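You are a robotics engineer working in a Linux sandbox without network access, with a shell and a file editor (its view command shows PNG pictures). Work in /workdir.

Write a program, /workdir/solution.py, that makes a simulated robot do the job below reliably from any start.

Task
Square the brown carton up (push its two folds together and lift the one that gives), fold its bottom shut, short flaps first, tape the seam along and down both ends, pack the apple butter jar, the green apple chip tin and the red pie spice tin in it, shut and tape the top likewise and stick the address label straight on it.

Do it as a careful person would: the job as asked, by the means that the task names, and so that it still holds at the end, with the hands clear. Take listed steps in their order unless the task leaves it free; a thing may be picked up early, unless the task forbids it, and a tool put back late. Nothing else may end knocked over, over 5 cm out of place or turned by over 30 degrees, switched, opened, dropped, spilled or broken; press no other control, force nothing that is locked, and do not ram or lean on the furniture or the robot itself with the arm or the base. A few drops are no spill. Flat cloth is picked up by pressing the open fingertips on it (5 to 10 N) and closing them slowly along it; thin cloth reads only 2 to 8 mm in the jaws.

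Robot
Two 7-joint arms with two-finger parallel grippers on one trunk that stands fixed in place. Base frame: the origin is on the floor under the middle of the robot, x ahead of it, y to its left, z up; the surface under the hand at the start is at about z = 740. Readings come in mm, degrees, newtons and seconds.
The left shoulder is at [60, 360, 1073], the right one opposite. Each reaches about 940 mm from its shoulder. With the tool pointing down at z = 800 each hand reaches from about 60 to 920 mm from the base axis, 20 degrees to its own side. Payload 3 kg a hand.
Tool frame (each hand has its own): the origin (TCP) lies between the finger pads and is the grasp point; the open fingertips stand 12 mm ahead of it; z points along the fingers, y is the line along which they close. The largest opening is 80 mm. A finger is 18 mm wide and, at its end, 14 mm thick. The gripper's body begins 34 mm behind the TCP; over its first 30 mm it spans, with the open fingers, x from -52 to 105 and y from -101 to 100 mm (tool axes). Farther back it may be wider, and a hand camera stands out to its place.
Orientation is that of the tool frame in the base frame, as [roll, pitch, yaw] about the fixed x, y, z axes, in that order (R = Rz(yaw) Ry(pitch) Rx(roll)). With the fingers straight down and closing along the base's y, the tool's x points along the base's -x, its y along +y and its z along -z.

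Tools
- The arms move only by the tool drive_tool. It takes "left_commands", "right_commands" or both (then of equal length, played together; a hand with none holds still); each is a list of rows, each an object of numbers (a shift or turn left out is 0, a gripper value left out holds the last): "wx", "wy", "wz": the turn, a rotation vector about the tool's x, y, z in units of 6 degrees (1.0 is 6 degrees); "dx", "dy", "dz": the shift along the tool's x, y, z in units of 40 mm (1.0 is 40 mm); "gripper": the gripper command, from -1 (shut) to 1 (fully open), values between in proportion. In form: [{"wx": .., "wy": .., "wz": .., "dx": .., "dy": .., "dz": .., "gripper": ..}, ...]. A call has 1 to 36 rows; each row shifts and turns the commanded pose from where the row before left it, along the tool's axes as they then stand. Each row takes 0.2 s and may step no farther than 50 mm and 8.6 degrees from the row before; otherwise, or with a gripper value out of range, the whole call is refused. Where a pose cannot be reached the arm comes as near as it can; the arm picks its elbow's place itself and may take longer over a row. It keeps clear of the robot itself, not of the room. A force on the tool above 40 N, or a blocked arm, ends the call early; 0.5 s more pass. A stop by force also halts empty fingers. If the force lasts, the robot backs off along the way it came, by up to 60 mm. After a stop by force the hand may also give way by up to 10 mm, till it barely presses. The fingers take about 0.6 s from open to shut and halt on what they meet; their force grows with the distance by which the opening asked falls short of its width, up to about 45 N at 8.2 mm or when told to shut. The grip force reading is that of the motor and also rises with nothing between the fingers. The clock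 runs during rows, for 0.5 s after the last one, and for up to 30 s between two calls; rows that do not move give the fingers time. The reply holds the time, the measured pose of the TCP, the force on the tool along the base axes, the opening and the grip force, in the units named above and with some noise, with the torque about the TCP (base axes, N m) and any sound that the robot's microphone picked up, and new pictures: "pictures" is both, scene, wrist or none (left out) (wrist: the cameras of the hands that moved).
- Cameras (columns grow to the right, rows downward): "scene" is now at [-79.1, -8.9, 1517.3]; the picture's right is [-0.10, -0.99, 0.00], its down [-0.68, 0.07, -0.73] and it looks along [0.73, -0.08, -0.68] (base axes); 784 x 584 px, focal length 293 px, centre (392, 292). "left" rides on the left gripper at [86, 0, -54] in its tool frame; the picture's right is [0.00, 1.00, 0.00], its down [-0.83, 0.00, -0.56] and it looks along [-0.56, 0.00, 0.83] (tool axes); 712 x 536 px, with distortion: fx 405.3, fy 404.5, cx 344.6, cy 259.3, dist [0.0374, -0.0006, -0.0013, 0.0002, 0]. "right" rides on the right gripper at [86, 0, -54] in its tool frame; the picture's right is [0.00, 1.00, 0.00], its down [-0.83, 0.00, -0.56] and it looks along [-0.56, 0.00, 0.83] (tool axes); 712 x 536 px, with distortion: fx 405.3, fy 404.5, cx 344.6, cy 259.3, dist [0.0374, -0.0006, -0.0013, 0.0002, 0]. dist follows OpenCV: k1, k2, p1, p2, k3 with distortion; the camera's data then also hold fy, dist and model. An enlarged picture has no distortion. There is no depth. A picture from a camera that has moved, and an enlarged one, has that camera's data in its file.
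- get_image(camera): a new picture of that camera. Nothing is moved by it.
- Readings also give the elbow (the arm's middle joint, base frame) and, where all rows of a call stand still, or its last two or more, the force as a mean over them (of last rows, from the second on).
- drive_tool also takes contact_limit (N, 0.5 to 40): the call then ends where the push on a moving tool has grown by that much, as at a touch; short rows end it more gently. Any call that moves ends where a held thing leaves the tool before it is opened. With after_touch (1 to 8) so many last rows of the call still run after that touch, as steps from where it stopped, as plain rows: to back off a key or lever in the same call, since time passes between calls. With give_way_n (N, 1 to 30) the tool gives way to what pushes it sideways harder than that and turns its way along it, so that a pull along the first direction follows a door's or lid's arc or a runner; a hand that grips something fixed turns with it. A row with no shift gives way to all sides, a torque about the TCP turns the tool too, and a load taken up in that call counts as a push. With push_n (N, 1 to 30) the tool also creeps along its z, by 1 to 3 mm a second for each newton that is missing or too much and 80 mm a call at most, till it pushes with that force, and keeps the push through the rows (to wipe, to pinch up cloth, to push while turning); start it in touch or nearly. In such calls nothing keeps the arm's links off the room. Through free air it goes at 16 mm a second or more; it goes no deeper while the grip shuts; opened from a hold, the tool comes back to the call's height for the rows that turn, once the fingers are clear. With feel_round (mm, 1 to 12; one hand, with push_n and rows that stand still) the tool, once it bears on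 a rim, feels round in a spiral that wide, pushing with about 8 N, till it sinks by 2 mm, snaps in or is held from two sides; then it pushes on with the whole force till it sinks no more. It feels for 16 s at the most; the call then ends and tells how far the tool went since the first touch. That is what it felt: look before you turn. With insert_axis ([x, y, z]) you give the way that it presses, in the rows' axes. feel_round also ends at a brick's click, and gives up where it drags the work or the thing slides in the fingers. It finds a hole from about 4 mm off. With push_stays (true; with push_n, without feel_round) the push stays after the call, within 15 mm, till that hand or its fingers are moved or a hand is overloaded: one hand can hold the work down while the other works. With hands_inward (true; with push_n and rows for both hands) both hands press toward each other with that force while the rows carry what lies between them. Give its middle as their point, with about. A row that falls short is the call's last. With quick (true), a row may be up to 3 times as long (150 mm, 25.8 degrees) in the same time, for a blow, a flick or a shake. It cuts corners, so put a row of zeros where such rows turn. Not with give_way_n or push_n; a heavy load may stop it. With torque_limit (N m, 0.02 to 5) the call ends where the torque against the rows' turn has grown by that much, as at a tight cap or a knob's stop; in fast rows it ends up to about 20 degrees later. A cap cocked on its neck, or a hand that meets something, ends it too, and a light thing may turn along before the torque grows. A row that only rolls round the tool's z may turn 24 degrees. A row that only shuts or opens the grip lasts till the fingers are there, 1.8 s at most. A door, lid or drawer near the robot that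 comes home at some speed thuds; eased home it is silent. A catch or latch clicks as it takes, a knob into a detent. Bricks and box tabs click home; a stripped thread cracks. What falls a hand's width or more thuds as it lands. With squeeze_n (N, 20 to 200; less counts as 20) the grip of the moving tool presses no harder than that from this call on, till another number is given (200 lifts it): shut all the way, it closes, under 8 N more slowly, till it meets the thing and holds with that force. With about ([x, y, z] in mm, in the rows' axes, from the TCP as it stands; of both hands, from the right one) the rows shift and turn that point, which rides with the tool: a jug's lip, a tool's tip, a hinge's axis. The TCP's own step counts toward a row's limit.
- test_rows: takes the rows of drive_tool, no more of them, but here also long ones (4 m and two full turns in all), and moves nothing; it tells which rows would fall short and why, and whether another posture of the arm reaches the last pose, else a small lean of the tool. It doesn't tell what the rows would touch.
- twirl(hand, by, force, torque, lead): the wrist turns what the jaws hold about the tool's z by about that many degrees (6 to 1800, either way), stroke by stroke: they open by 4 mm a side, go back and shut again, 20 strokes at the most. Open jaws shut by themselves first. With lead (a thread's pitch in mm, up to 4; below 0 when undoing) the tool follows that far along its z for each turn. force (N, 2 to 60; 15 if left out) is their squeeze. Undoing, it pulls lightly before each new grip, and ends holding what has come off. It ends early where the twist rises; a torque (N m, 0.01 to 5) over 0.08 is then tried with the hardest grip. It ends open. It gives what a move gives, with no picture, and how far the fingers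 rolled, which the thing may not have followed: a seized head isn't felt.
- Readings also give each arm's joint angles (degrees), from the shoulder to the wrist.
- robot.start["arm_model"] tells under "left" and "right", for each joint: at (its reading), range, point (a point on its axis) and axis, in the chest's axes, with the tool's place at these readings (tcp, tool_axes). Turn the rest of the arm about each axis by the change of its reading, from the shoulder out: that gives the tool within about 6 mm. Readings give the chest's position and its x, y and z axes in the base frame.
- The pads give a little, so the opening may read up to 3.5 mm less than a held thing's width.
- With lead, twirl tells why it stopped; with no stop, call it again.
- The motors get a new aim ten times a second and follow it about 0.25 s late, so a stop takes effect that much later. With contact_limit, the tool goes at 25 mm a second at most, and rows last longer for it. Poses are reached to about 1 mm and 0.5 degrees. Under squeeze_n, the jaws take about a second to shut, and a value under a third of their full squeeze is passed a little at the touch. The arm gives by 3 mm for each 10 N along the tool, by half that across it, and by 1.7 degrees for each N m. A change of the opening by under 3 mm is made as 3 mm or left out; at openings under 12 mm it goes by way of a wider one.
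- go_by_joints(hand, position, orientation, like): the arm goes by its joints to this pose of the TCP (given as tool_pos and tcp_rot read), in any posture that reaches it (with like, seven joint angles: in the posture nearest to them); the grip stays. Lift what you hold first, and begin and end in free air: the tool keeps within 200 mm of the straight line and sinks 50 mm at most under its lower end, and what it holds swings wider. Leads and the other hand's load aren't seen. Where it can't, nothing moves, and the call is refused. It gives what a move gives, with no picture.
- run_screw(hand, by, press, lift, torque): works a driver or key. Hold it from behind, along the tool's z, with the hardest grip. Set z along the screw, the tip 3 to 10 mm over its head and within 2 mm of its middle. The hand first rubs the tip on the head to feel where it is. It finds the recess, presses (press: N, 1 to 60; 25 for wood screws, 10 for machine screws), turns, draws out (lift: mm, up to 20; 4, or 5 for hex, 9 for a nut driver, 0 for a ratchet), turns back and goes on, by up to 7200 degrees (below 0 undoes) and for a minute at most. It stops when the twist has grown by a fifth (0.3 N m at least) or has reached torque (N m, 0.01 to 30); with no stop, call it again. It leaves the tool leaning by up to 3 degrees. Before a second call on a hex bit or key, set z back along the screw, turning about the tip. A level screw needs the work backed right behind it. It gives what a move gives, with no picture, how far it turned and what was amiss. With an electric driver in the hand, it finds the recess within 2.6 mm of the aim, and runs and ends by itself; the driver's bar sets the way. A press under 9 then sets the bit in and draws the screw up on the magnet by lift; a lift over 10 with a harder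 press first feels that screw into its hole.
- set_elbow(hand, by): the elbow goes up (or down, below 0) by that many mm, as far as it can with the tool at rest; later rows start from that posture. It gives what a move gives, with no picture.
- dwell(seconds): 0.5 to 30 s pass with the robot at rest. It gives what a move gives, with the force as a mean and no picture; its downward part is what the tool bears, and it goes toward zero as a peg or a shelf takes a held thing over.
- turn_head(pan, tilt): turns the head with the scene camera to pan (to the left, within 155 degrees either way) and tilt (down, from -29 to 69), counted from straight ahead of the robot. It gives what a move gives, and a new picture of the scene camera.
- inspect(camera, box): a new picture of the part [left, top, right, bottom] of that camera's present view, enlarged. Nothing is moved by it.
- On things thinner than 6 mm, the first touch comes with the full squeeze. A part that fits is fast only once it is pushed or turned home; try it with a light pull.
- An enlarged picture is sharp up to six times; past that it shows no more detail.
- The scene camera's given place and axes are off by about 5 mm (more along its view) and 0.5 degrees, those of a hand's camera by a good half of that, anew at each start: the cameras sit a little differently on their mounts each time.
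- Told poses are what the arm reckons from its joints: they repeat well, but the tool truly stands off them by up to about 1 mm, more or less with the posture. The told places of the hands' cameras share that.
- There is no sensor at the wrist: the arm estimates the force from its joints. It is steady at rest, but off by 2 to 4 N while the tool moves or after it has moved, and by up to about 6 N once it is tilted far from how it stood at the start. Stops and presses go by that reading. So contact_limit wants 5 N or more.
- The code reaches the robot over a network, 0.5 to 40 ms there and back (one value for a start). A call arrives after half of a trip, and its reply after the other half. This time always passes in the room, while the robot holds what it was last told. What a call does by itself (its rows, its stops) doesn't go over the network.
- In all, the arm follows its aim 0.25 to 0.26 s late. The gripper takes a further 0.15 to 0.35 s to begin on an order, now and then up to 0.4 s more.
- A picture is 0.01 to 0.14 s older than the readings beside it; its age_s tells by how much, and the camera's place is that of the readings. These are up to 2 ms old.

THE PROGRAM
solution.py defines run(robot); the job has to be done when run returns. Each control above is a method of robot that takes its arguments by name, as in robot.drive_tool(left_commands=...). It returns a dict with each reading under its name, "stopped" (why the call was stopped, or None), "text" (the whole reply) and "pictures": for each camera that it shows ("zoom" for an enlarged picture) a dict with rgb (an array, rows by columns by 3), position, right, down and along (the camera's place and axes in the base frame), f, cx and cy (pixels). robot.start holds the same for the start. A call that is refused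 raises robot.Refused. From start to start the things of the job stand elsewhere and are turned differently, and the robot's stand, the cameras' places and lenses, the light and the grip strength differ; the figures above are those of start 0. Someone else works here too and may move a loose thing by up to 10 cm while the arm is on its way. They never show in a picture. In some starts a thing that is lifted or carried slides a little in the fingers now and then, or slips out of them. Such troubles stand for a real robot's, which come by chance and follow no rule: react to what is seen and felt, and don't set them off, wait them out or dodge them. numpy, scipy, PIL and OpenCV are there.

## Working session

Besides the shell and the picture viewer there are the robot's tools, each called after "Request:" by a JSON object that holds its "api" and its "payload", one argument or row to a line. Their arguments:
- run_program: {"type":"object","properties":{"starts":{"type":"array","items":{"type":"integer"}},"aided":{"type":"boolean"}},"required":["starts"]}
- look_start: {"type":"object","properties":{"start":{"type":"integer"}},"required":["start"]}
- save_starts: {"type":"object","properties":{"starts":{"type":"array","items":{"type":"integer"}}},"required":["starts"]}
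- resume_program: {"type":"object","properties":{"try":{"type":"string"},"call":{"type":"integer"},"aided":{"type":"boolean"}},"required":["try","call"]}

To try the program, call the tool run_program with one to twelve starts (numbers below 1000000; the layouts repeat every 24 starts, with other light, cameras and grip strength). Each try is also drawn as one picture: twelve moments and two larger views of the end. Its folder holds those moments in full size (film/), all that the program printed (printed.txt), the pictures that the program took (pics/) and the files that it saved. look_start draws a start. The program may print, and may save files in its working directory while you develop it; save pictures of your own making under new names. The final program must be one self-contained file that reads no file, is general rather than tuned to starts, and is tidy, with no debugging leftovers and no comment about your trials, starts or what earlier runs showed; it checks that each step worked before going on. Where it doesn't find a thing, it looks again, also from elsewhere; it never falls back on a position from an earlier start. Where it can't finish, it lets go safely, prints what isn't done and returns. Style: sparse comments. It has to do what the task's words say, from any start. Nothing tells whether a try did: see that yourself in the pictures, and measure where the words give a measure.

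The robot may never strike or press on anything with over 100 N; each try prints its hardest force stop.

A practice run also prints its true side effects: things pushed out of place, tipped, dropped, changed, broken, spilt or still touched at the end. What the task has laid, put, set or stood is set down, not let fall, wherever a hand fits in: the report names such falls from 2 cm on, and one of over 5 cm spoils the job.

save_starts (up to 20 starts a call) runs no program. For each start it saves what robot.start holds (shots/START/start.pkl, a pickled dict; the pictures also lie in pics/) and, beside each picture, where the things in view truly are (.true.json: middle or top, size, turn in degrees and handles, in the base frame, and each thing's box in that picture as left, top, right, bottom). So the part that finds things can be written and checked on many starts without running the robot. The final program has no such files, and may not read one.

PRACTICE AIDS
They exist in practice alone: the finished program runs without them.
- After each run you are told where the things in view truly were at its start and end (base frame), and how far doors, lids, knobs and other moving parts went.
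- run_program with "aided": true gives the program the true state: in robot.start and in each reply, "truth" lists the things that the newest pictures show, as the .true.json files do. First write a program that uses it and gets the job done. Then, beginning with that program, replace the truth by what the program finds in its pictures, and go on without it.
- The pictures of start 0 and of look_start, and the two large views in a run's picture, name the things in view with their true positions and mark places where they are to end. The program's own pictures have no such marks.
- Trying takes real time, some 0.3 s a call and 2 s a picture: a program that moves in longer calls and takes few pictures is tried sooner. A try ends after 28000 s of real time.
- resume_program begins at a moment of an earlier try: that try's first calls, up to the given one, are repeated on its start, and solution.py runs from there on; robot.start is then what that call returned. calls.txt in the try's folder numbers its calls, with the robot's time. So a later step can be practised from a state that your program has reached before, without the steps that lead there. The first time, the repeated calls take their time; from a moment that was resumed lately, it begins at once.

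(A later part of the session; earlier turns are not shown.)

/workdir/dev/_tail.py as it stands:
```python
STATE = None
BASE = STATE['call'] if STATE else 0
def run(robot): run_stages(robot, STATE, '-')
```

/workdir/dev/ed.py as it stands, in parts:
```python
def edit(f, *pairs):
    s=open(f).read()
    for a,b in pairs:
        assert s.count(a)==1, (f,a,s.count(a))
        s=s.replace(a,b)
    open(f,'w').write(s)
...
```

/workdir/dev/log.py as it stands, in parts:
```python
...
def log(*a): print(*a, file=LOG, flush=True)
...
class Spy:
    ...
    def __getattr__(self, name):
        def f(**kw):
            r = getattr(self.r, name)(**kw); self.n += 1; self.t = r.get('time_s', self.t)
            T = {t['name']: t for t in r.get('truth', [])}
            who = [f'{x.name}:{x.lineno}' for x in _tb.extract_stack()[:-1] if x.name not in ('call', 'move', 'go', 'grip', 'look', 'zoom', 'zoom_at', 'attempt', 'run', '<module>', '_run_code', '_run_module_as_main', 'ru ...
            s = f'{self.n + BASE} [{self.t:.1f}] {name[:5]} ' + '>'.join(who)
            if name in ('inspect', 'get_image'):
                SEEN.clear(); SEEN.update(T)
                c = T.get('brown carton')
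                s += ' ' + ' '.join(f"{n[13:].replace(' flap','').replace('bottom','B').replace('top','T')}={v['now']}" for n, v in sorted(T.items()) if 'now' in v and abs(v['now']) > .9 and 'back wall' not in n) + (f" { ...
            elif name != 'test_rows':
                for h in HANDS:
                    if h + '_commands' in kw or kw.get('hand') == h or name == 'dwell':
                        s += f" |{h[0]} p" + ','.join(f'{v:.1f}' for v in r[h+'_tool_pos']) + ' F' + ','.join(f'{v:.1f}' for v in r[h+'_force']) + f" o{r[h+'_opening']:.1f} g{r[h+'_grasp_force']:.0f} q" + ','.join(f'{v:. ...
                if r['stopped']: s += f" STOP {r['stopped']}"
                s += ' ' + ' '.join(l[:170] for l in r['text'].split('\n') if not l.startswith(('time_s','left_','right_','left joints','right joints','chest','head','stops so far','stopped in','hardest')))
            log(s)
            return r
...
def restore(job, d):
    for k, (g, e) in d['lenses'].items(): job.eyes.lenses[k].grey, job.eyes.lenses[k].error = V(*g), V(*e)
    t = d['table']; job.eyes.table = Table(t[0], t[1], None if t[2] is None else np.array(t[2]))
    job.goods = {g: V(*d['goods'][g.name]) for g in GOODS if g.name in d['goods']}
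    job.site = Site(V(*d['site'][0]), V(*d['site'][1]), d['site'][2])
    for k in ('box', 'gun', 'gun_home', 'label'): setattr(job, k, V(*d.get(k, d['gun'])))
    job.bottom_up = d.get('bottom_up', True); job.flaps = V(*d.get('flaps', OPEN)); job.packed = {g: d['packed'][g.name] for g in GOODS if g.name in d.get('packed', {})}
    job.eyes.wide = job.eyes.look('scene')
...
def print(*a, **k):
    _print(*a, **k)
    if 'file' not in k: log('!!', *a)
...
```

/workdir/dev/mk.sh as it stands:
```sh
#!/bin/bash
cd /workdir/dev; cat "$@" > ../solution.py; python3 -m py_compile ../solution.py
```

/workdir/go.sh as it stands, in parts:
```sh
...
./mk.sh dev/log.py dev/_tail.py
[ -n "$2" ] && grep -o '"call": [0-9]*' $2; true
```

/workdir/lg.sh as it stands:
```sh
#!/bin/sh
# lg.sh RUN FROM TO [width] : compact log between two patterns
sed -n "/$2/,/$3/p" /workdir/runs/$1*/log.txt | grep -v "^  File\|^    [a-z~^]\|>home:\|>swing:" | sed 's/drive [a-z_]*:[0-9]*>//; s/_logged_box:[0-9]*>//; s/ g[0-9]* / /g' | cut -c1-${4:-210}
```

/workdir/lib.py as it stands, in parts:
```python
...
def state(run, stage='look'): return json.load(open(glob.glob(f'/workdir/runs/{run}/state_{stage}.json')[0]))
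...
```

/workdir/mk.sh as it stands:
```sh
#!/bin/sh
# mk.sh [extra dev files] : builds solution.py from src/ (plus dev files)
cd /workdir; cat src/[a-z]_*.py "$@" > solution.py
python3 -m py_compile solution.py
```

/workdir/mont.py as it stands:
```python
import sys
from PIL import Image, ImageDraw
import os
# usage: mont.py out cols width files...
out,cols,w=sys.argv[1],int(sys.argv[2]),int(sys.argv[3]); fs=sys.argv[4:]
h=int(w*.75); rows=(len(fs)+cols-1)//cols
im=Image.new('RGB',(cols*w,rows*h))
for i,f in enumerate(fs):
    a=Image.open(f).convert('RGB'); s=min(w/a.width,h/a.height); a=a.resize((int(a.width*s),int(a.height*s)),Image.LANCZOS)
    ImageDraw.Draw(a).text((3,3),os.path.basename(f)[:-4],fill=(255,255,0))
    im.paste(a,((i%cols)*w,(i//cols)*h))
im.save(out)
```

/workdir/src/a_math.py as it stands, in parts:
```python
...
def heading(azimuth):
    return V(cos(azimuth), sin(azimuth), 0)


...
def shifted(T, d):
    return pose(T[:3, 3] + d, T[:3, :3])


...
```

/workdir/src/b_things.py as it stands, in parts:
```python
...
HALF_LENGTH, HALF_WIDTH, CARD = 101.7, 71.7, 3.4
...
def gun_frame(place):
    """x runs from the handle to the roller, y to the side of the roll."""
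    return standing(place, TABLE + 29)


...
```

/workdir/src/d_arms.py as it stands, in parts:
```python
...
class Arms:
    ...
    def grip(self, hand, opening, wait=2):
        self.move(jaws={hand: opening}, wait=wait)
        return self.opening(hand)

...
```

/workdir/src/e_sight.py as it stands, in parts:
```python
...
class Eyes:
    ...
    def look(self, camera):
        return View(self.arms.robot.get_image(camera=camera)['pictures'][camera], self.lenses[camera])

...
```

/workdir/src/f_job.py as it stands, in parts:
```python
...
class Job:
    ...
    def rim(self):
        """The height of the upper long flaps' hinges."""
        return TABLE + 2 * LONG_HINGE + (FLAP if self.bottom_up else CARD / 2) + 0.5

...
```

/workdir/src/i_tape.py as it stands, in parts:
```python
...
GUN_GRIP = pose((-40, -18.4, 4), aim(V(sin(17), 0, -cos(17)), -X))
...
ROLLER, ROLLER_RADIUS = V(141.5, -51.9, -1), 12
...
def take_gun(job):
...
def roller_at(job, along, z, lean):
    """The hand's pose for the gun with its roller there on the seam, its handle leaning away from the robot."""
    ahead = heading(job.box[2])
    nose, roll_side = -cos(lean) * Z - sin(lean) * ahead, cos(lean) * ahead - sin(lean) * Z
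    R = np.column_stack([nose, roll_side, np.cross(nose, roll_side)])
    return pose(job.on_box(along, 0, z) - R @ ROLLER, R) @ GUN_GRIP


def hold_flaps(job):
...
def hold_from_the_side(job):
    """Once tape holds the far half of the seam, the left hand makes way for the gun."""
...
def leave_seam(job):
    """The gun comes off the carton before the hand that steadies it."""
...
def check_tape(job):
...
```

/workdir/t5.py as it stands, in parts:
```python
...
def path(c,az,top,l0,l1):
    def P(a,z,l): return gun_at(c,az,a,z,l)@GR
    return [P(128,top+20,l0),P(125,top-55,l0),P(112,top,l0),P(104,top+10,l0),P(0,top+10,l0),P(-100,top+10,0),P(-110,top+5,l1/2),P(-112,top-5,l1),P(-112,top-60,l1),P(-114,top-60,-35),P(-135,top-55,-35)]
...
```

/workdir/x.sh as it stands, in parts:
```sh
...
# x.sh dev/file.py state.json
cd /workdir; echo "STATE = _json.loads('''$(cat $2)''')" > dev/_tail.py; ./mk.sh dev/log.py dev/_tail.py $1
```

View /workdir/v/a.png

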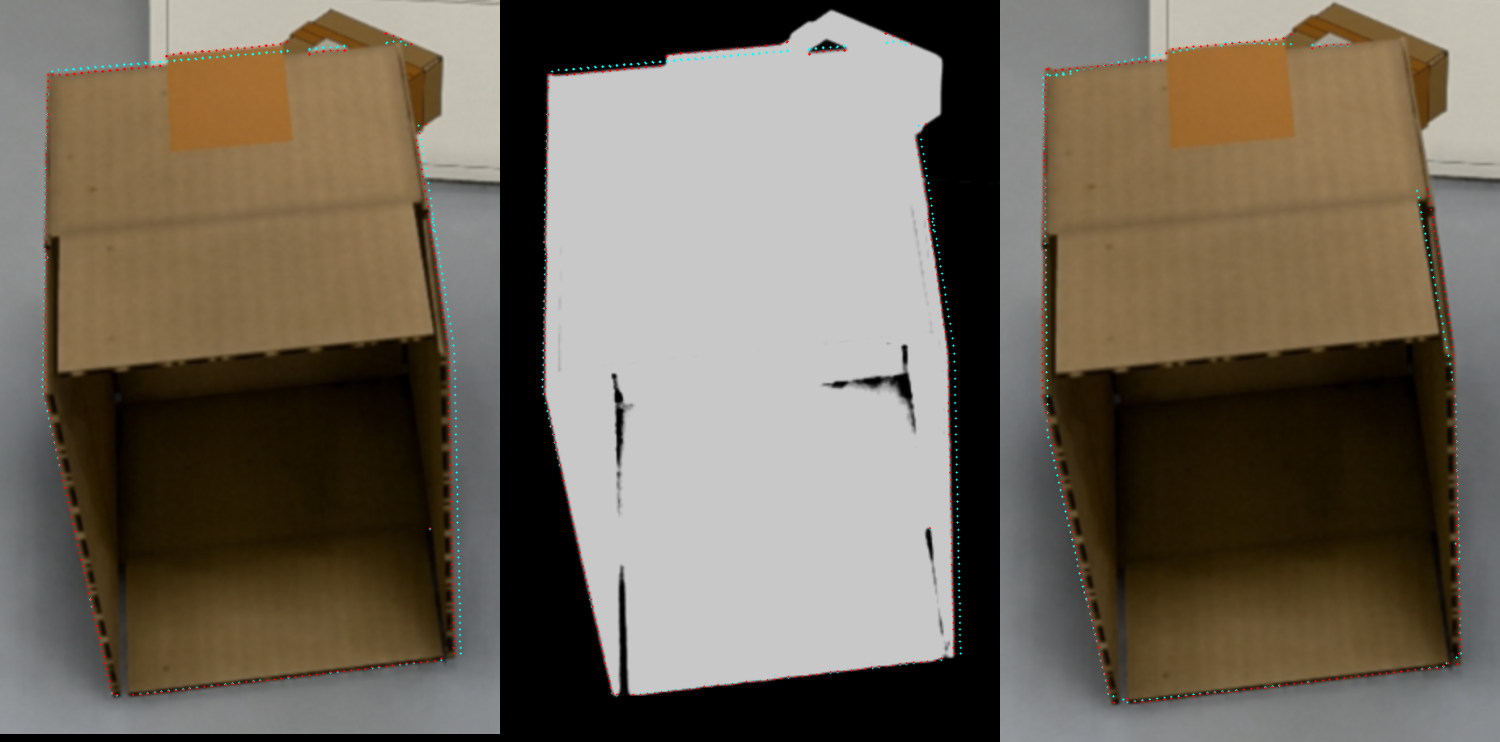

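```bash
cd /workdir && echo S2; grep -B14 -A12 "a flap has not" runs/056_start2/log.txt | grep "box \|near_flap\|!!\|get_i" | sed 's/get_i locate_box:800>look_over:700//' | cut -c1-220; echo S8;  ./lg.sh 056_start8 "== stand" "== fold1" 230 | grep "box \|near_flap\|!!\|get_i" | sed 's/get_i locate_box:800>look_over:700//'; grep -B3 -A3 "held thing" runs/056_start[89]/log.txt | sed 's/drive [a-z_]*:[0-9]*>//; s/runs.056_//; s/log.txt//' | grep -v inspe| cut -c1-170; echo S7; sed -n '/^184 /,/^187 /p' runs/056_start7/log.txt | cut -c1-250; cat aik.py | tail -30
```

```text
S2
      box standing [611.9   8.3   1. ] [  0.9 -14.    0.7  -6.8  90.2]
      near_flap_angle 2
300 [653.4]  back B=90.0 back T=-14.5 front B=90.0 front T=-7.7 left B=89.7 left wall=89.9 right T=55.7 right wall=89.9 [611.0, -63.0, 792.0] -179.0 90
      box standing [610.8   8.6   1. ] [  0.8 -14.   57.   -6.9  90.2]
      near_flap_angle -12
!! Trying again: a flap has not stayed folded
304 [660.2]  back B=90.0 back T=-14.5 front B=90.0 front T=-7.7 left B=89.7 left wall=89.9 right T=55.7 right wall=89.9 [611.0, -63.0, 792.0] -179.0 90
      box standing [610.4   8.4   1. ] [  0.5 -14.1  -4.3  -6.8  90.2]
      near_flap_angle 58
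S8
== stand done, call 109, t=229 box [644.4  13.   -2.7]
112 [232.5]  front T=1.3 left wall=86.8 right wall=86.8 [637.0, -58.0, 861.0] -3.0 90
      box standing [644.6  13.5  -2.6] [ 0.5  0.1  0.4  0.1 86.9]
      near_flap_angle 2
122 [258.4]  back T=1.4 left B=58.5 left wall=87.2 right wall=87.2 [634.0, -55.0, 861.0] -2.0 90
      box standing [641.3  17.1  -2.6] [ 0.3 -0.  61.   0.1 87.2]
      near_flap_angle 64
132 [284.4]  back T=1.1 front T=1.1 left B=58.5 left wall=87.9 right B=58.9 right wall=87.9 [636.0, -56.0, 861.0] -3.0 90
      box standing [642.2  15.4  -2.7] [59.  -0.5 64.2  0.6 88.2]
      near_flap_angle 62
144 [317.4]  back T=2.0 front B=43.6 left B=88.0 left wall=88.0 right B=84.1 right wall=88.0 [636.0, -49.0, 861.0] -3.0 90
      box standing [641.7  23.3  -2.4] [59.4  0.2 78.6 42.8 87.7]
      near_flap_angle 48
154 [343.9]  back B=12.4 back T=-1.4 front B=40.6 front T=1.5 left B=86.2 left wall=89.5 right B=85.2 right wall=89.5 [638.0, -125.0, 861.0] -2.0 90
      box standing [641.8 -52.2  -2.2] [61.7 13.3 49.4 39.9 89.6]
      near_flap_angle 50
!! Trying again: a flap has not stayed folded
158 [351.0]  back B=12.4 back T=-1.4 front B=40.6 front T=1.5 left B=86.2 left wall=89.5 right B=85.2 right wall=89.5 [638.0, -125.0, 861.0] -2.0 90
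      box standing [641.2 -52.4  -2.2] [63.9 13.3 50.5 40.1 89.6]
      near_flap_angle 48
167 [375.7]  back B=42.4 front B=40.6 left B=85.9 left wall=89.9 right B=86.0 right wall=89.9 [638.0, -134.0, 861.0] -2.0 90
      box standing [641.2 -61.8  -2.3] [66.6 42.6 49.9 40.6 90.1]
      near_flap_angle 48
== fold1 done, call 169, t=381 box [641.2 -61.8  -2.3]
start8/-39 [58.6] get_i put_one_aside:913>take_good:867 left wall=2.0 [676.0, 35.0, 742.0] -95.0 0
start8/-40 [61.1] take_good:871 |l p720.6,313.1,775.6 F-0.6,-0.1,0.0 o80.0 g0 q11,45,-7,99,8,37,-31 
start8/-41 [63.0] take_good:873 |l p720.6,313.1,775.7 F-0.5,0.0,0.0 o44.0 g40 q11,45,-7,99,8,37,-31 
start8/:42 [65.9] put_one_aside:914 |l p707.6,394.2,868.2 F0.0,-0.6,1.4 o0.0 g0 q17,34,-22,104,17,45,19 STOP stopped in row 13 (left hand): the held thing left the tool; 
start8/:!! Trying again: stopped in row 13 (left hand): the held thing left the tool; the commanded pose is now the measured one
start8/-43 [67.0] let_go:661 |l p707.2,394.7,897.8 F0.2,0.1,-1.0 o0.0 g31 q17,31,-22,104,15,48,20 
start8/-44 [70.0] home:645 |l p449.2,449.5,1049.5 F1.1,-0.6,2.4 o0.0 g31 q16,-28,-27,147,-15,58,-1 
--
start8/-227 [502.6] run_tape:1354 |r p863.8,-431.2,1096.1 F0.0,0.1,-3.3 o22.0 g40 q-6,54,-2,36,7,82,9 right hand out of reach, approached as far as the arm can: row 10 (r
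start8/-228 [503.4] leave_seam:1381 |r p864.2,-431.0,1096.0 F0.5,-0.2,-3.6 o22.0 g40 q-6,54,-2,35,7,82,9 
start8/-229 [507.8] leave_seam:1383 |l p449.9,450.0,1049.8 F0.6,-1.9,-0.5 o69.5 g0 q-3,-25,-10,147,-4,57,-10 
start8/:230 [511.1] put_gun_down:1278 |r p871.3,-473.5,800.2 F0.8,-0.4,4.0 o0.0 g30 q-9,63,1,64,-1,35,-1 STOP stopped in row 12 (right hand): the held thing left the tool
start8/:!! FAILED tape1 at call 230: Trouble('stopped in row 12 (right hand): the held thing left the tool; the commanded pose is now the measured one')
start8/-Traceback (most recent call last):
start8/-  File "solution.py", line 1417, in tape_seam
start8/-    run_tape(job)
--
start8/-           ~~~~~~~~~^^^^^^^^^^^^^^^^^^^^^^^^^^^^^^^^^^^^^^^^^^^^^^^^^^^^^^^^^^^^^^^^^^^^^^^
start8/-  File "solution.py", line 609, in move
start8/-    raise Trouble(reply['stopped'] or 'a pose was out of reach')
start8/:<run_path>.Trouble: stopped in row 12 (right hand): the held thing left the tool; the commanded pose is now the measured one
start8/-
--
start9/-38 [46.1] get_i put_one_aside:913>take_good:867 left wall=2.0 [608.0, 5.0, 742.0] -96.0 0
start9/-39 [48.6] take_good:871 |l p356.9,152.6,776.3 F-0.9,-0.4,2.6 o80.0 g0 q28,14,4,161,-10,5,42 
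start9/-40 [50.6] take_good:873 |l p356.8,152.6,776.3 F-0.9,-0.4,2.5 o43.5 g24 q28,14,4,161,-10,5,42 
start9/:41 [52.0] put_one_aside:914 |l p364.2,160.4,868.8 F-2.6,-1.0,1.0 o2.3 g0 q22,-6,12,163,4,23,32 STOP stopped in row 5 (left hand): the held thing left the tool; th
start9/:!! Trying again: stopped in row 5 (left hand): the held thing left the tool; the commanded pose is now the measured one
start9/-42 [53.1] let_go:661 |l p363.9,160.8,898.4 F-2.2,-1.4,-0.3 o0.0 g17 q23,-12,11,163,5,30,31 
start9/-43 [56.3] home:645 |l p450.3,451.0,1049.8 F-3.5,-1.4,-0.6 o0.0 g17 q5,-25,-17,147,-8,58,-6 
S7
184 [411.7] drive tape_seam:1419>leave_seam:1385 |r p606.4,16.2,1181.0 F-2.1,2.5,-5.9 o22.1 g20 q16,9,5,108,81,66,73 
185 [418.5] drive tape_seam:1421>put_gun_down:1278 |r p749.4,-357.8,800.5 F-0.7,0.2,2.6 o21.2 g0 q5,42,-4,106,7,15,-3 STOP stopped in row 30 (right hand): the force on the tool passed its limit at 40 N (the readings are from after the stop); the comm
!! Trying again: stopped in row 30 (right hand): the force on the tool passed its limit at 40 N (the readings are from after the stop); the commanded pose is now the measured one
186 [419.7] drive run_stages:1755>let_go:661 |r p748.5,-357.6,830.4 F-1.4,0.4,0.5 o22.1 g0 q5,38,-5,108,6,18,-3 
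187 [423.0] drive let_go:664>home:645 |r p449.6,-449.2,1049.3 F0.6,1.5,0.6 o22.1 g0 q-0,-25,-12,147,-6,57,-8 
    m=m.min(1)
    return o[m>0],m[m>0]
SG=1
def dense(Ts,mm=25,deg=6):
    out=[Ts[0]]; idx=[0]
    for A,B in zip(Ts,Ts[1:]):
        d,a=gap(A,B); n=int(max(d/mm,a/deg))+1
        out+=[between(A,B,k/n) for k in range(1,n+1)]; idx.append(len(out)-1)
    return out,idx
def best(h,Ts,jump=14,minz=900,step=2):
    D,idx=dense(Ts); prev=None; back=[]
    for i,T in enumerate(D):
        o,m=sols(h,T,step); k=o[:,9]>minz; o,m=o[k],m[k]
        if not len(o): return -1,i,None
        if prev is None: val=m; b=None
        else:
            d=np.abs(o[:,None,:7]-prev[None,:,:7]).max(2)
            c=np.where(d<jump,pv[None]-d*1e-3,-1); b=c.argmax(1); val=np.minimum(c.max(1),m+1e-3*0)
            if val.max()<=0: return -1,i,None
        back.append((o,b)); prev,pv=o,val
    j=pv.argmax(); path=[]
    for o,b in back[::-1]:
        path.append(o[j]); j=b[j] if b is not None else 0
    path=np.array(path[::-1])
    return pv.max(),len(D),path[idx]
if __name__=='__main__':
    np.set_printoptions(precision=0,suppress=True,linewidth=200)
    for SG in (1,-1):
      for q in ([20,30,-20,100,40,60,30],[-50,-30,60,130,-100,-20,-100]):
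        T,P,_=K['right'].fk(V(*q)); o,m=sols('right',T,1); k=np.abs(o[:,6]-q[6])<.5; print(SG,q,P[3]); print(o[k])
```

```bash
cd /workdir && for d in runs/055_* runs/056_start[24789]; do echo $d; grep "fold_left_long" $d/log.txt | grep -v leave_long | sed 's/drive [a-z_]*:[0-9]*>fold_left_long//; s/ o[0-9.]* g[0-9]*.*//' | tr '\n' ' ' | cut -c1-400; echo; done; ls runs/056_start8/pics/*.png | sed -n '30,42p' | xargs -n1 basename | tr '\n' ' '; ls runs/056_start7/film; ls runs/056_start7/pics/*.png | tail -18 | xargs -n1 basename | tr '\n' ' '
```

```text
runs/055_start0
140 [316.6] :1189 |l p603.9,103.9,1007.4 F-1.3,0.6,1.1 141 [317.9] :1190 |l p604.4,104.2,991.7 F-1.1,-1.1,2.8 142 [322.9] :1191 |l p605.8,28.7,930.3 F-1.1,-1.9,6.3 313 [711.4] :1189 |l p607.4,111.8,935.1 F-0.1,0.3,-0.1 314 [712.8] :1190 |l p607.5,112.4,920.6 F-3.0,0.5,4.8 315 [717.7] :1191 |l p610.6,24.6,859.7 F-1.8,0.5,5.7 

runs/055_start3
140 [312.2] :1189 |l p616.0,102.0,1007.0 F-1.1,-0.7,0.7 141 [313.5] :1190 |l p616.1,101.8,992.4 F-0.7,-1.2,5.8 142 [318.5] :1191 |l p617.2,27.9,930.2 F-0.7,0.7,6.5 324 [722.6] :1189 |l p601.3,107.9,935.5 F-0.2,0.3,1.4 325 [723.9] :1190 |l p601.6,108.6,921.0 F-2.4,1.4,7.3 326 [728.8] :1191 |l p606.6,23.8,859.8 F0.8,0.5,7.6 

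runs/056_start2
134 [301.4] :1189 |l p604.6,102.0,1006.6 F0.6,-1.3,-1.7 135 [302.7] :1190 |l p605.0,102.7,991.7 F1.2,-2.0,3.5 136 [307.7] :1191 |l p606.7,28.6,929.7 F1.8,-3.7,4.2 328 [726.0] :1189 |l p610.6,110.5,935.8 F0.9,-1.3,-0.9 329 [727.4] :1190 |l p610.6,110.7,920.3 F-1.9,-1.5,4.2 330 [732.4] :1191 |l p613.0,21.7,860.9 F1.5,-1.1,3.0 

runs/056_start4
142 [310.7] :1189 |l p648.9,103.2,1007.7 F-2.3,1.0,1.1 143 [312.1] :1190 |l p648.9,103.3,991.7 F-1.4,0.6,4.4 144 [317.0] :1191 |l p644.7,29.5,931.2 F-0.2,0.5,7.6 

runs/056_start7
140 [310.4] :1189 |l p608.9,123.5,1006.5 F-0.2,2.2,-0.9 141 [311.7] :1190 |l p609.1,123.3,991.2 F-0.6,0.9,3.0 142 [316.7] :1191 |l p612.2,49.8,929.5 F2.4,1.8,4.1 

runs/056_start8
146 [324.7] :1189 |l p646.5,106.5,1007.8 F0.9,-2.8,0.7 147 [326.0] :1190 |l p646.4,106.0,991.6 F-0.1,-1.3,2.3 148 [330.9] :1191 |l p643.8,32.4,927.7 F0.1,-1.5,-1.3 160 [358.9] :1189 |l p645.4,15.9,1006.6 F-1.3,-1.3,0.6 161 [360.3] :1190 |l p645.7,15.7,989.7 F-1.3,-0.4,-0.6 162 [365.2] :1191 |l p643.8,-42.3,930.4 F-1.1,-2.0,4.1 

runs/056_start9
144 [307.6] :1189 |l p506.1,102.3,1007.7 F-3.1,0.6,1.7 145 [308.9] :1190 |l p505.9,101.3,992.0 F-2.8,-0.2,5.1 146 [313.8] :1191 |l p515.4,29.1,929.6 F-1.8,-1.0,6.9 

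078_left.png 089_zoom.png 098_zoom.png 122_zoom.png 123_zoom.png 135_zoom.png 136_zoom.png 139_left.png 148_zoom.png 150_left.png 160_zoom.png 162_left.png 174_zoom.png 00_0s.png
01_25s.png
02_46s.png
03_72s.png
04_94s.png
05_122s.png
06_185s.png
07_238s.png
08_300s.png
09_379s.png
10_473s.png
11_575s.png
153_zoom.png 155_left.png 167_zoom.png 169_left.png 177_zoom.png 179_left.png 181_zoom.png 183_left.png 186_zoom.png 188_right.png 225_zoom.png 227_left.png 230_zoom.png 232_right.png 270_zoom.png 273_left.png 275_zoom.png 277_right.png 
```

View /workdir/runs/056_start7/film.png

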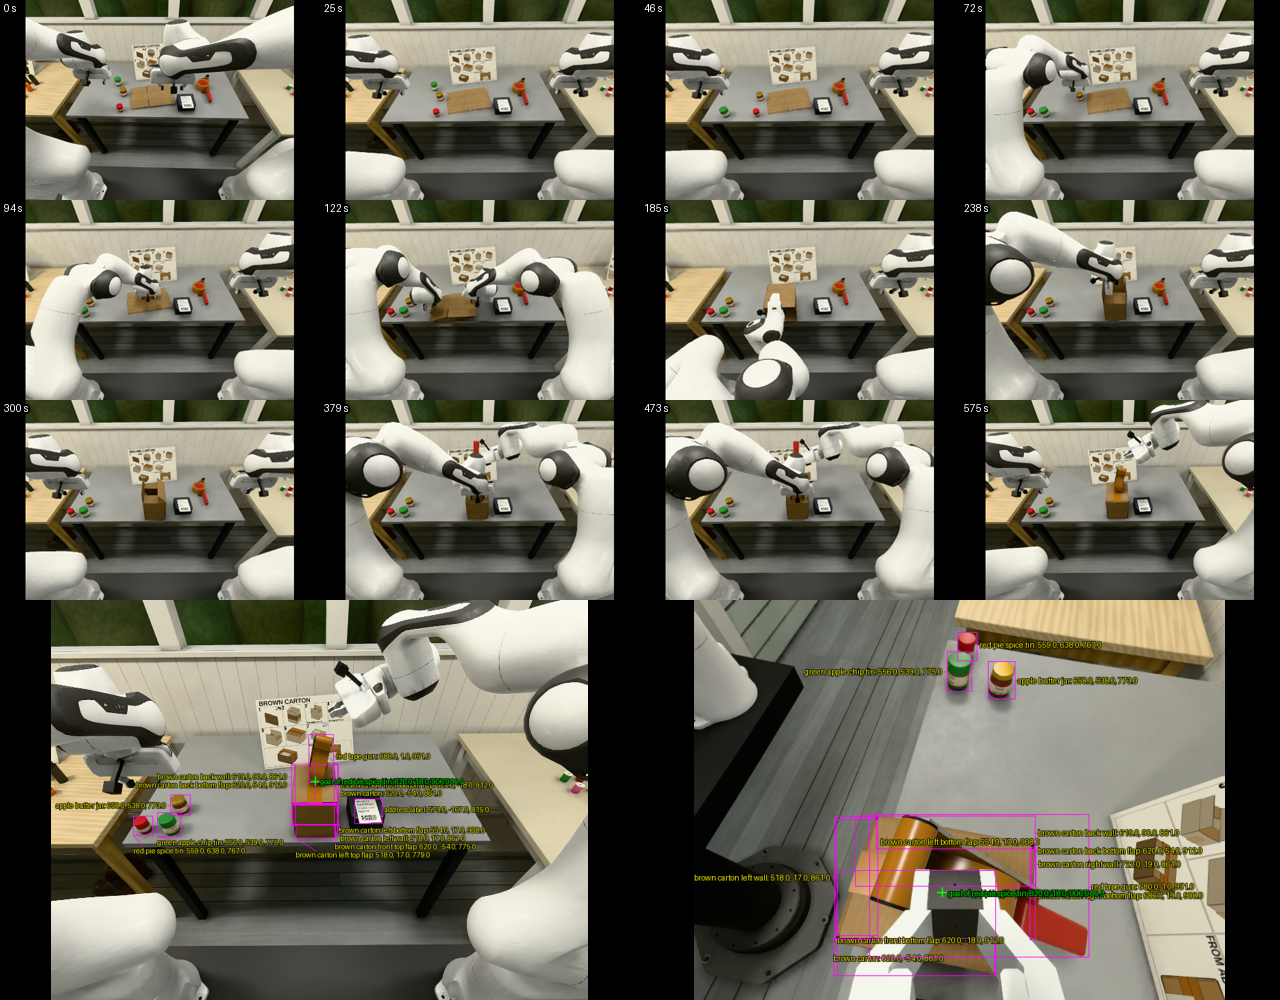

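```bash
cd /workdir && ls runs/056_start2/pics/*.png | tail -16 | xargs -n1 basename | tr '\n' ' '; ls runs/056_start9/pics/*.png | sed -n '44,56p' | xargs -n1 basename | tr '\n' ' '; python3 - <<'E'
import glob,os,subprocess
def after(run,pat):
    return sorted(glob.glob(f'runs/{run}/pics/*{pat}.png'))
z=after('056_start2','zoom'); l=after('056_start2','left')
print([os.path.basename(x) for x in z[-8:]],[os.path.basename(x) for x in l[-5:]])
E
```

```text
386_zoom.png 388_right.png 423_zoom.png 426_left.png 430_zoom.png 432_right.png 435_zoom.png 437_left.png 439_zoom.png 441_right.png 446_right.png 449_right.png 458_zoom.png 460_left.png 475_zoom.png 477_left.png 179_zoom.png 181_left.png 183_zoom.png 186_left.png 188_zoom.png 190_right.png 224_zoom.png 227_left.png 229_zoom.png 231_right.png 274_zoom.png 278_left.png 281_zoom.png ['382_zoom.png', '386_zoom.png', '423_zoom.png', '430_zoom.png', '435_zoom.png', '439_zoom.png', '458_zoom.png', '475_zoom.png'] ['384_left.png', '426_left.png', '437_left.png', '460_left.png', '477_left.png']
```

```bash
cd /workdir && python3 mont.py v/a.png 3 530 runs/056_start2/pics/423_zoom.png runs/056_start2/pics/426_left.png runs/056_start9/pics/224_zoom.png runs/056_start9/pics/274_zoom.png runs/056_start9/pics/278_left.png runs/056_start7/pics/225_zoom.png
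```

```text
(no output)
```

View /workdir/v/a.png

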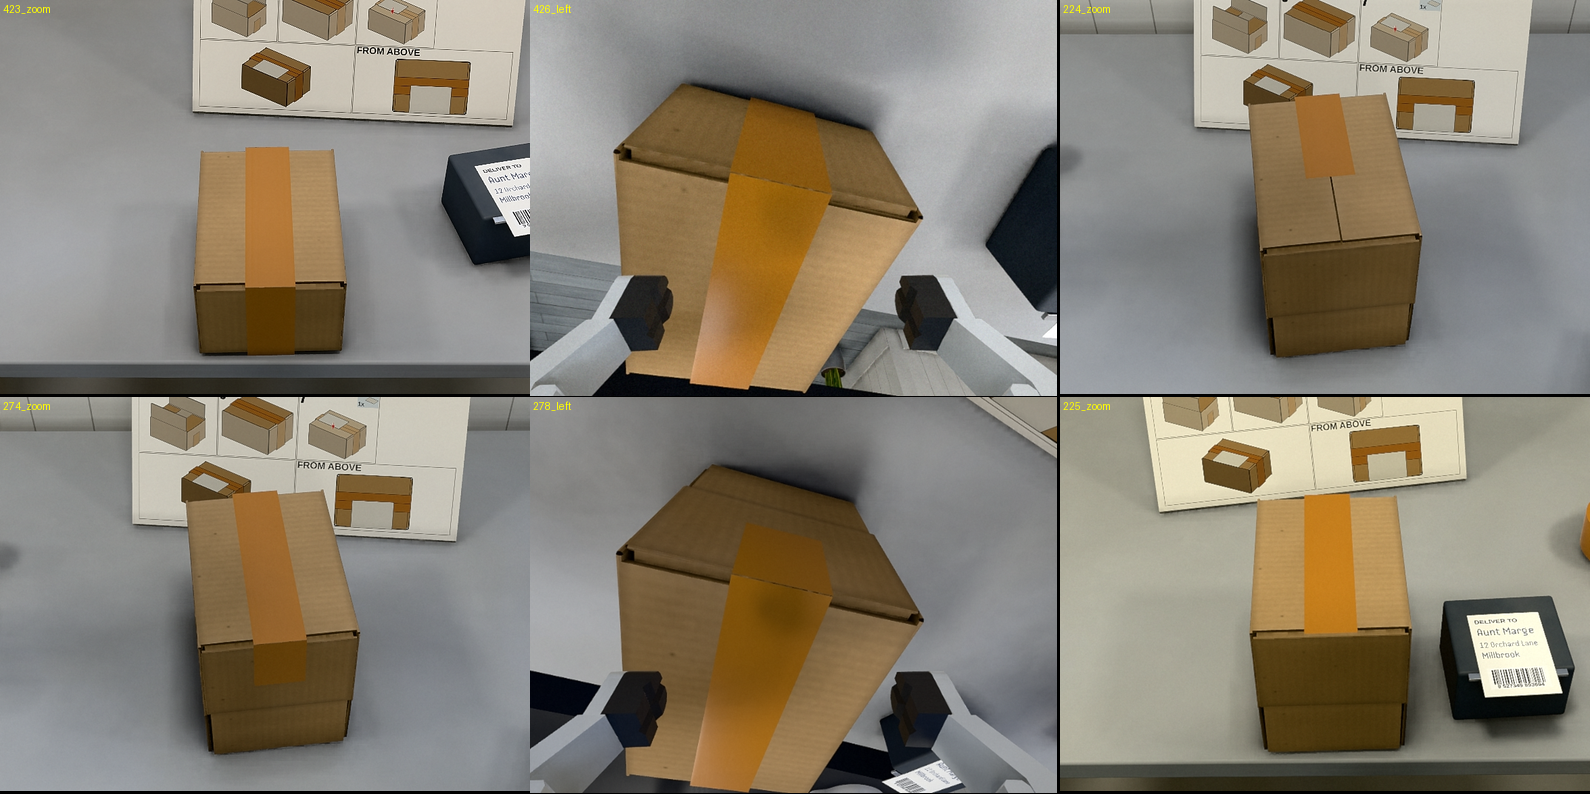

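```bash
cd /workdir
cat x.sh; python3 - <<'E'
from dev.ed import *
edit('dev/log.py', ("""f" o{r[h+'_opening']:.1f} g""", """(' T' + ','.join(f'{v:.2f}' for v in r[h+'_torque']) if 'tape' in s or 'bear' in s or 'exp' in s else '') + f" o{r[h+'_opening']:.1f} g"""))
E
cat > dev/e60.py <<'E'
def exp(job):
    arms = job.arms
    def pic(): job.eyes.look('right')
    take_gun(job); pic()
    hold_flaps(job)
    top, ahead = job.rim() + 1.75, heading(job.box[2])
    wall = HALF_LENGTH + CARD / 2 + ROLLER_RADIUS
    def at(along, dz, lean): return roller_at(job, along, top + dz, lean)
    def go(*way, **k): arms.go('right', way, **{'step': 5, 'wait': 2, **k})
    FL = -8
    go(shifted(arms.aimed['right'], 200 * Z), at(145, 50, FL), step=30, turn=6); pic()
    go(at(wall + 16, -46, FL), step=20)
    go(at(wall + 3, -46, FL))
    for d in (2, 5, 8):
        go(at(wall - d, -46, FL))
    for z in (-32, -18, -4):
        go(at(wall - 8, z, FL))
    go(at(wall - 6, 20, FL)); pic()
    go(at(94, 20, 15), step=6, turn=4)
    go(at(94, 12 - 4, 15))
    go(at(20, 8, 15))
    hold_from_the_side(job)
    go(at(-98, 7, 15)); pic()
    go(at(-108, 14, 5), at(-wall - 4, 8, -30), at(-wall - 7, -9, -68), step=12, turn=5)
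    for d in (0, 3, 6):
        go(at(d - wall, -9, -68))
    for z in (-20, -30, -40, -50):
        go(at(6 - wall, z, -68))
    pic()
    for depth, lean in ((50, -50), (50, -42), (50, -38), (48, -35), (48, -31)):
        go(at(2 - wall, -depth, lean), turn=3, step=40)
        if 'snap' in arms.last['text']: break
    go(at(-135, -depth, lean), step=15)
    leave_seam(job); pic()
    T = gun_frame(job.gun) @ GUN_GRIP
    go(shifted(T, 280 * Z), shifted(T, 80 * Z), step=30, turn=6); pic()
    go(shifted(T, .5 * Z), contact_limit=9); pic()
    arms.grip('right', 50, wait=1)
    arms.go('right', shifted(T, 100 * Z), step=25)
    check_tape(job)
E
./x.sh dev/e60.py runs/056_start7/state_fold1.json
```

```text
#!/bin/sh
# x.sh dev/file.py state.json
cd /workdir; echo "STATE = _json.loads('''$(cat $2)''')" > dev/_tail.py; ./mk.sh dev/log.py dev/_tail.py $1
```

```bash
cd /workdir && cat > x.sh <<'E'
#!/bin/sh
# x.sh dev/file.py state.json : runs exp(job) from that state
cd /workdir; { echo "STATE = _json.loads('''$(cat $2)''')"; echo "BASE = STATE['call']"
cat <<'F'
def run(robot):
    job = Job(Spy(robot)); restore(job, STATE)
    try: exp(job)
    except Exception as t: print('FAILED', repr(t)); log(_tb.format_exc())
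F
} > dev/_tail.py; ./mk.sh dev/log.py $1 dev/_tail.py; grep -o '"call": [0-9]*' $2
E
./x.sh dev/e60.py runs/056_start7/state_fold1.json
```

```text
"call": 148
```

Request:
{"api": "resume_program", "payload": {
  "try": "056_start7",
  "call": 148,
  "aided": true
}}

```text
start 7: the program ran to its end; ended at 427 s after 51 calls; force stops 0; side effects: none; picture: runs/057_start7/film.png
truly, at the start (base frame, mm): brown carton middle [697.0, 163.0, 742.0], turned -79.0 degrees; apple butter jar middle [721.0, 322.0, 773.0], turned -121.0 degrees; brown carton inside top [653.0, 155.0, 813.0], turned -79.0 degrees; green apple chip tin middle [851.0, 395.0, 775.0], turned -155.0 degrees; red pie spice tin middle [554.0, 312.0, 767.0], turned -173.0 degrees; address label middle [579.0, -167.0, 815.0], turned -86.0 degrees; brown carton left bottom flap middle [611.0, 178.0, 748.0], turned to 0.0 degrees (shut 90.0, open 0.0); brown carton left wall middle [692.0, 193.0, 748.0], turned to 2.0 degrees (shut 90.0, open 0.0); brown carton front bottom flap middle [612.0, 148.0, 742.0], turned to 0.0 degrees (shut 90.0, open 0.0); label feeder middle [605.0, -166.0, 777.0], turned -86.0 degrees; brown carton left top flap middle [773.0, 208.0, 748.0], turned to 0.0 degrees (shut 90.0, open 0.0); brown carton back bottom flap middle [638.0, 10.0, 751.0], turned to 0.0 degrees (shut 90.0, open 0.0); brown carton right bottom flap middle [647.0, -19.0, 744.0], turned to -0.0 degrees (shut 90.0, open 0.0); brown carton front top flap middle [782.0, 179.0, 742.0], turned to 0.0 degrees (shut 90.0, open 0.0)
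truly, at the end (base frame, mm): brown carton middle [617.0, -52.0, 861.0], turned 2.0 degrees; apple butter jar middle [658.0, 538.0, 773.0], turned -121.0 degrees; brown carton inside top [615.0, 19.0, 906.0], turned 2.0 degrees; green apple chip tin middle [556.0, 539.0, 775.0], turned -155.0 degrees; red pie spice tin middle [559.0, 638.0, 767.0], turned 127.0 degrees; address label middle [579.0, -167.0, 815.0], turned -86.0 degrees; red tape gun middle [707.0, -455.0, 796.0], turned 60.0 degrees; label feeder middle [605.0, -166.0, 777.0], turned -86.0 degrees; brown carton front bottom flap middle [616.0, -17.0, 912.0], turned to 90.3 degrees (shut 90.0, open 0.0); brown carton front top flap middle [617.0, -52.0, 775.0], turned to 0.3 degrees (shut 90.0, open 0.0); brown carton right bottom flap middle [681.0, 21.0, 908.0], turned to 90.0 degrees (shut 90.0, open 0.0); brown carton right wall middle [716.0, 22.0, 861.0], turned to 89.9 degrees (shut 90.0, open 0.0); brown carton right top flap middle [716.0, 22.0, 779.0], turned to -0.0 degrees (shut 90.0, open 0.0); brown carton left bottom flap middle [548.0, 18.0, 908.0], turned to 90.0 degrees (shut 90.0, open 0.0); brown carton back wall middle [613.0, 91.0, 861.0], turned to 90.1 degrees (shut 90.0, open 0.0); brown carton back bottom flap middle [614.0, 56.0, 912.0], turned to 90.3 degrees (shut 90.0, open 0.0)
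truly, parts that move: brown carton left bottom flap turns from 90 (shut) to 0 (open) degrees: 0 at the start, 0 to 112.7 on the way, 90 at the end; brown carton left wall turns from 90 (shut) to 0 (open) degrees: 2 at the start, 2 to 135 on the way, 89.9 at the end; brown carton front bottom flap turns from 90 (shut) to 0 (open) degrees: 0 at the start, -0.4 to 90.3 on the way, 90.3 at the end; brown carton left top flap turns from 90 (shut) to 0 (open) degrees: 0 at the start, 0 to 0 on the way, 0 at the end; brown carton back bottom flap turns from 90 (shut) to 0 (open) degrees: 0 at the start, -10.2 to 90.3 on the way, 90.3 at the end; brown carton right bottom flap turns from 90 (shut) to 0 (open) degrees: -0 at the start, -0 to 111.6 on the way, 90 at the end; brown carton front top flap turns from 90 (shut) to 0 (open) degrees: 0 at the start, -0.5 to 2.8 on the way, 0.3 at the end; brown carton back wall turns from 90 (shut) to 0 (open) degrees: 178 at the start, 45 to 178 on the way, 90.1 at the end
FAILED Trouble('stopped in row 24 (right hand): the held thing left the tool; the commanded pose is now the measured one')
```

```bash
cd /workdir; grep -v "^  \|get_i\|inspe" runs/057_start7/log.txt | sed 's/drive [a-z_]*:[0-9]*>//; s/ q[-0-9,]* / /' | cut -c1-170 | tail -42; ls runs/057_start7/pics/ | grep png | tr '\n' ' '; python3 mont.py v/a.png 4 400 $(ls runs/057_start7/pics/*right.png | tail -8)
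```

```text
156 [340.2] take_gun:1271 |r p746.7,-358.2,892.4 F-1.7,-0.1,-4.7 T0.01,0.00,0.02 o22.1 g20 
158 [344.3] hold_flaps:1304 |l p541.8,17.9,986.4 F1.3,0.9,-1.6 T-0.21,0.39,0.00 o69.7 g0 
159 [347.1] hold_flaps:1306 |l p542.3,16.1,927.1 F0.1,-0.4,12.9 T-0.11,0.15,-0.02 o67.9 g0 
160 [353.2] drive exp:1772 |r p769.2,18.7,1149.4 F-1.7,1.5,-3.2 T-0.42,-0.03,-0.02 o22.1 g21 
162 [355.1] drive exp:1773 |r p755.2,19.0,1053.3 F-3.6,0.3,-2.1 T-0.27,-0.04,-0.26 o22.1 g20 
163 [356.6] drive exp:1774 |r p742.0,18.3,1053.8 F-1.1,2.0,-3.4 T-0.20,-0.01,0.01 o22.1 g20 
164 [357.8] drive exp:1776 |r p737.8,18.1,1053.9 F-0.6,1.8,-4.2 T-0.14,0.08,-0.12 o22.1 g20 
165 [358.9] drive exp:1776 |r p735.5,18.4,1054.2 F0.9,-0.7,-6.0 T0.07,-0.48,-0.28 o22.1 g20 
166 [360.0] drive exp:1776 |r p732.2,17.9,1053.8 F2.0,0.4,-3.7 T-0.17,-0.64,-0.26 o22.1 g20 heard: rip
167 [361.5] drive exp:1778 |r p731.9,17.3,1067.8 F0.8,0.9,-3.9 T-0.18,-0.62,-0.35 o22.3 g20 
168 [363.0] drive exp:1778 |r p731.6,17.5,1081.6 F2.0,1.2,-4.3 T-0.16,-0.57,-0.24 o22.3 g20 
169 [364.5] drive exp:1778 |r p731.4,17.3,1095.6 F0.5,-1.1,-4.4 T-0.04,-0.56,-0.21 o22.3 g20 
170 [366.4] drive exp:1779 |r p733.2,17.6,1119.8 F-1.7,0.2,-6.8 T0.16,0.03,-0.32 o22.1 g20 
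172 [369.4] drive exp:1780 |r p789.1,19.2,1102.1 F-1.4,1.6,-3.4 T-0.23,-0.09,-0.05 o22.1 g20 
173 [370.9] drive exp:1781 |r p788.8,19.1,1091.6 F-1.7,0.8,3.5 T-0.40,0.18,-0.18 o22.1 g20 heard: snap, rip
174 [374.8] drive exp:1782 |r p714.4,17.0,1091.3 F-2.1,1.3,-0.7 T-0.02,0.31,-0.18 o22.1 g20 heard: rip, rip
175 [376.1] hold_from_the_side:1320 |l p541.5,17.9,944.4 F0.2,1.1,-1.1 T-0.26,0.05,-0.07 o69.7 g0 
176 [380.9] hold_from_the_side:1321 |l p625.6,70.9,954.5 F0.1,1.9,-1.6 T-0.31,-0.07,0.12 o59.8 g0 
177 [382.8] hold_from_the_side:1323 |l p627.3,70.6,928.4 F0.7,1.2,17.3 T-0.19,0.03,0.01 o59.8 g0 
178 [388.5] drive exp:1784 |r p596.8,13.7,1089.2 F-3.9,1.5,-0.8 T-0.19,0.48,-0.20 o22.1 g20 heard: rip, rip, rip, rip
180 [395.6] drive exp:1785 |r p337.7,7.8,1004.9 F-2.5,-1.0,-5.4 T-0.06,0.24,-0.08 o22.1 g21 
181 [396.9] drive exp:1787 |r p344.8,7.6,1004.9 F-2.3,0.3,-5.2 T-0.10,0.33,-0.31 o22.1 g20 
182 [398.0] drive exp:1787 |r p346.5,7.7,1005.5 F-7.6,0.4,-5.1 T-0.17,0.42,-0.18 o22.3 g20 heard: rip
183 [399.1] drive exp:1787 |r p349.2,7.8,1004.7 F-6.4,0.2,-6.2 T0.01,0.33,-0.21 o22.8 g20 
184 [400.6] drive exp:1789 |r p349.8,7.6,993.7 F-6.1,0.3,-4.9 T0.00,0.55,-0.13 o22.8 g20 heard: rip
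185 [402.0] drive exp:1789 |r p349.6,7.6,983.9 F-6.6,0.9,-4.0 T-0.13,0.58,-0.31 o22.8 g20 
186 [403.3] drive exp:1789 |r p349.5,7.6,974.5 F-6.2,1.7,-4.1 T-0.19,0.74,-0.29 o22.8 g20 
187 [404.6] drive exp:1789 |r p349.7,7.2,964.4 F-4.7,-0.2,-5.8 T-0.16,0.68,-0.11 o22.8 g20 
189 [406.7] drive exp:1792 |r p384.8,8.8,1007.8 F-1.3,0.8,-5.1 T0.05,0.32,-0.27 o23.0 g20 
190 [408.3] drive exp:1792 |r p406.5,8.5,1022.7 F-2.1,1.8,-2.9 T-0.33,0.29,-0.28 o23.0 g20 
191 [409.6] drive exp:1792 |r p416.9,8.8,1028.5 F-2.2,0.7,-3.3 T-0.34,0.15,-0.20 o23.0 g20 
192 [410.7] drive exp:1792 |r p425.9,9.0,1035.1 F-4.1,1.3,-5.4 T-0.14,-0.01,-0.34 o23.0 g20 
193 [412.0] drive exp:1792 |r p437.6,9.4,1040.3 F-3.4,1.4,-2.7 T-0.34,0.22,0.01 o23.0 g20 heard: snap
194 [413.3] drive exp:1794 |r p416.3,9.3,1039.4 F-2.0,1.1,-4.0 T-0.12,0.13,-0.22 o23.0 g20 
195 [415.2] leave_seam:1381 |r p415.6,9.1,1132.5 F-3.0,1.1,-4.9 T-0.22,0.14,-0.43 o23.0 g20 
196 [419.4] leave_seam:1383 |l p450.3,450.2,1050.0 F1.0,0.5,-0.6 T-0.07,0.17,-0.04 o59.8 g0 
197 [421.3] leave_seam:1385 |r p605.0,14.3,1182.7 F-3.6,1.8,-5.8 T-0.09,-0.06,-0.34 o22.1 g20 
199 [426.6] drive exp:1797 |r p746.3,-358.2,977.3 F0.0,0.1,1.3 T-0.18,0.06,-0.06 o0.0 g16 STOP stopped in row 24 (right hand): the held thing left the tool; the commanded
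!! FAILED Trouble('stopped in row 24 (right hand): the held thing left the tool; the commanded pose is now the measured one')
Traceback (most recent call last):
<run_path>.Trouble: stopped in row 24 (right hand): the held thing left the tool; the commanded pose is now the measured one

183_scene.png 184_zoom.png 186_right.png 191_right.png 196_right.png 207_right.png 216_right.png 225_right.png 236_right.png 
```

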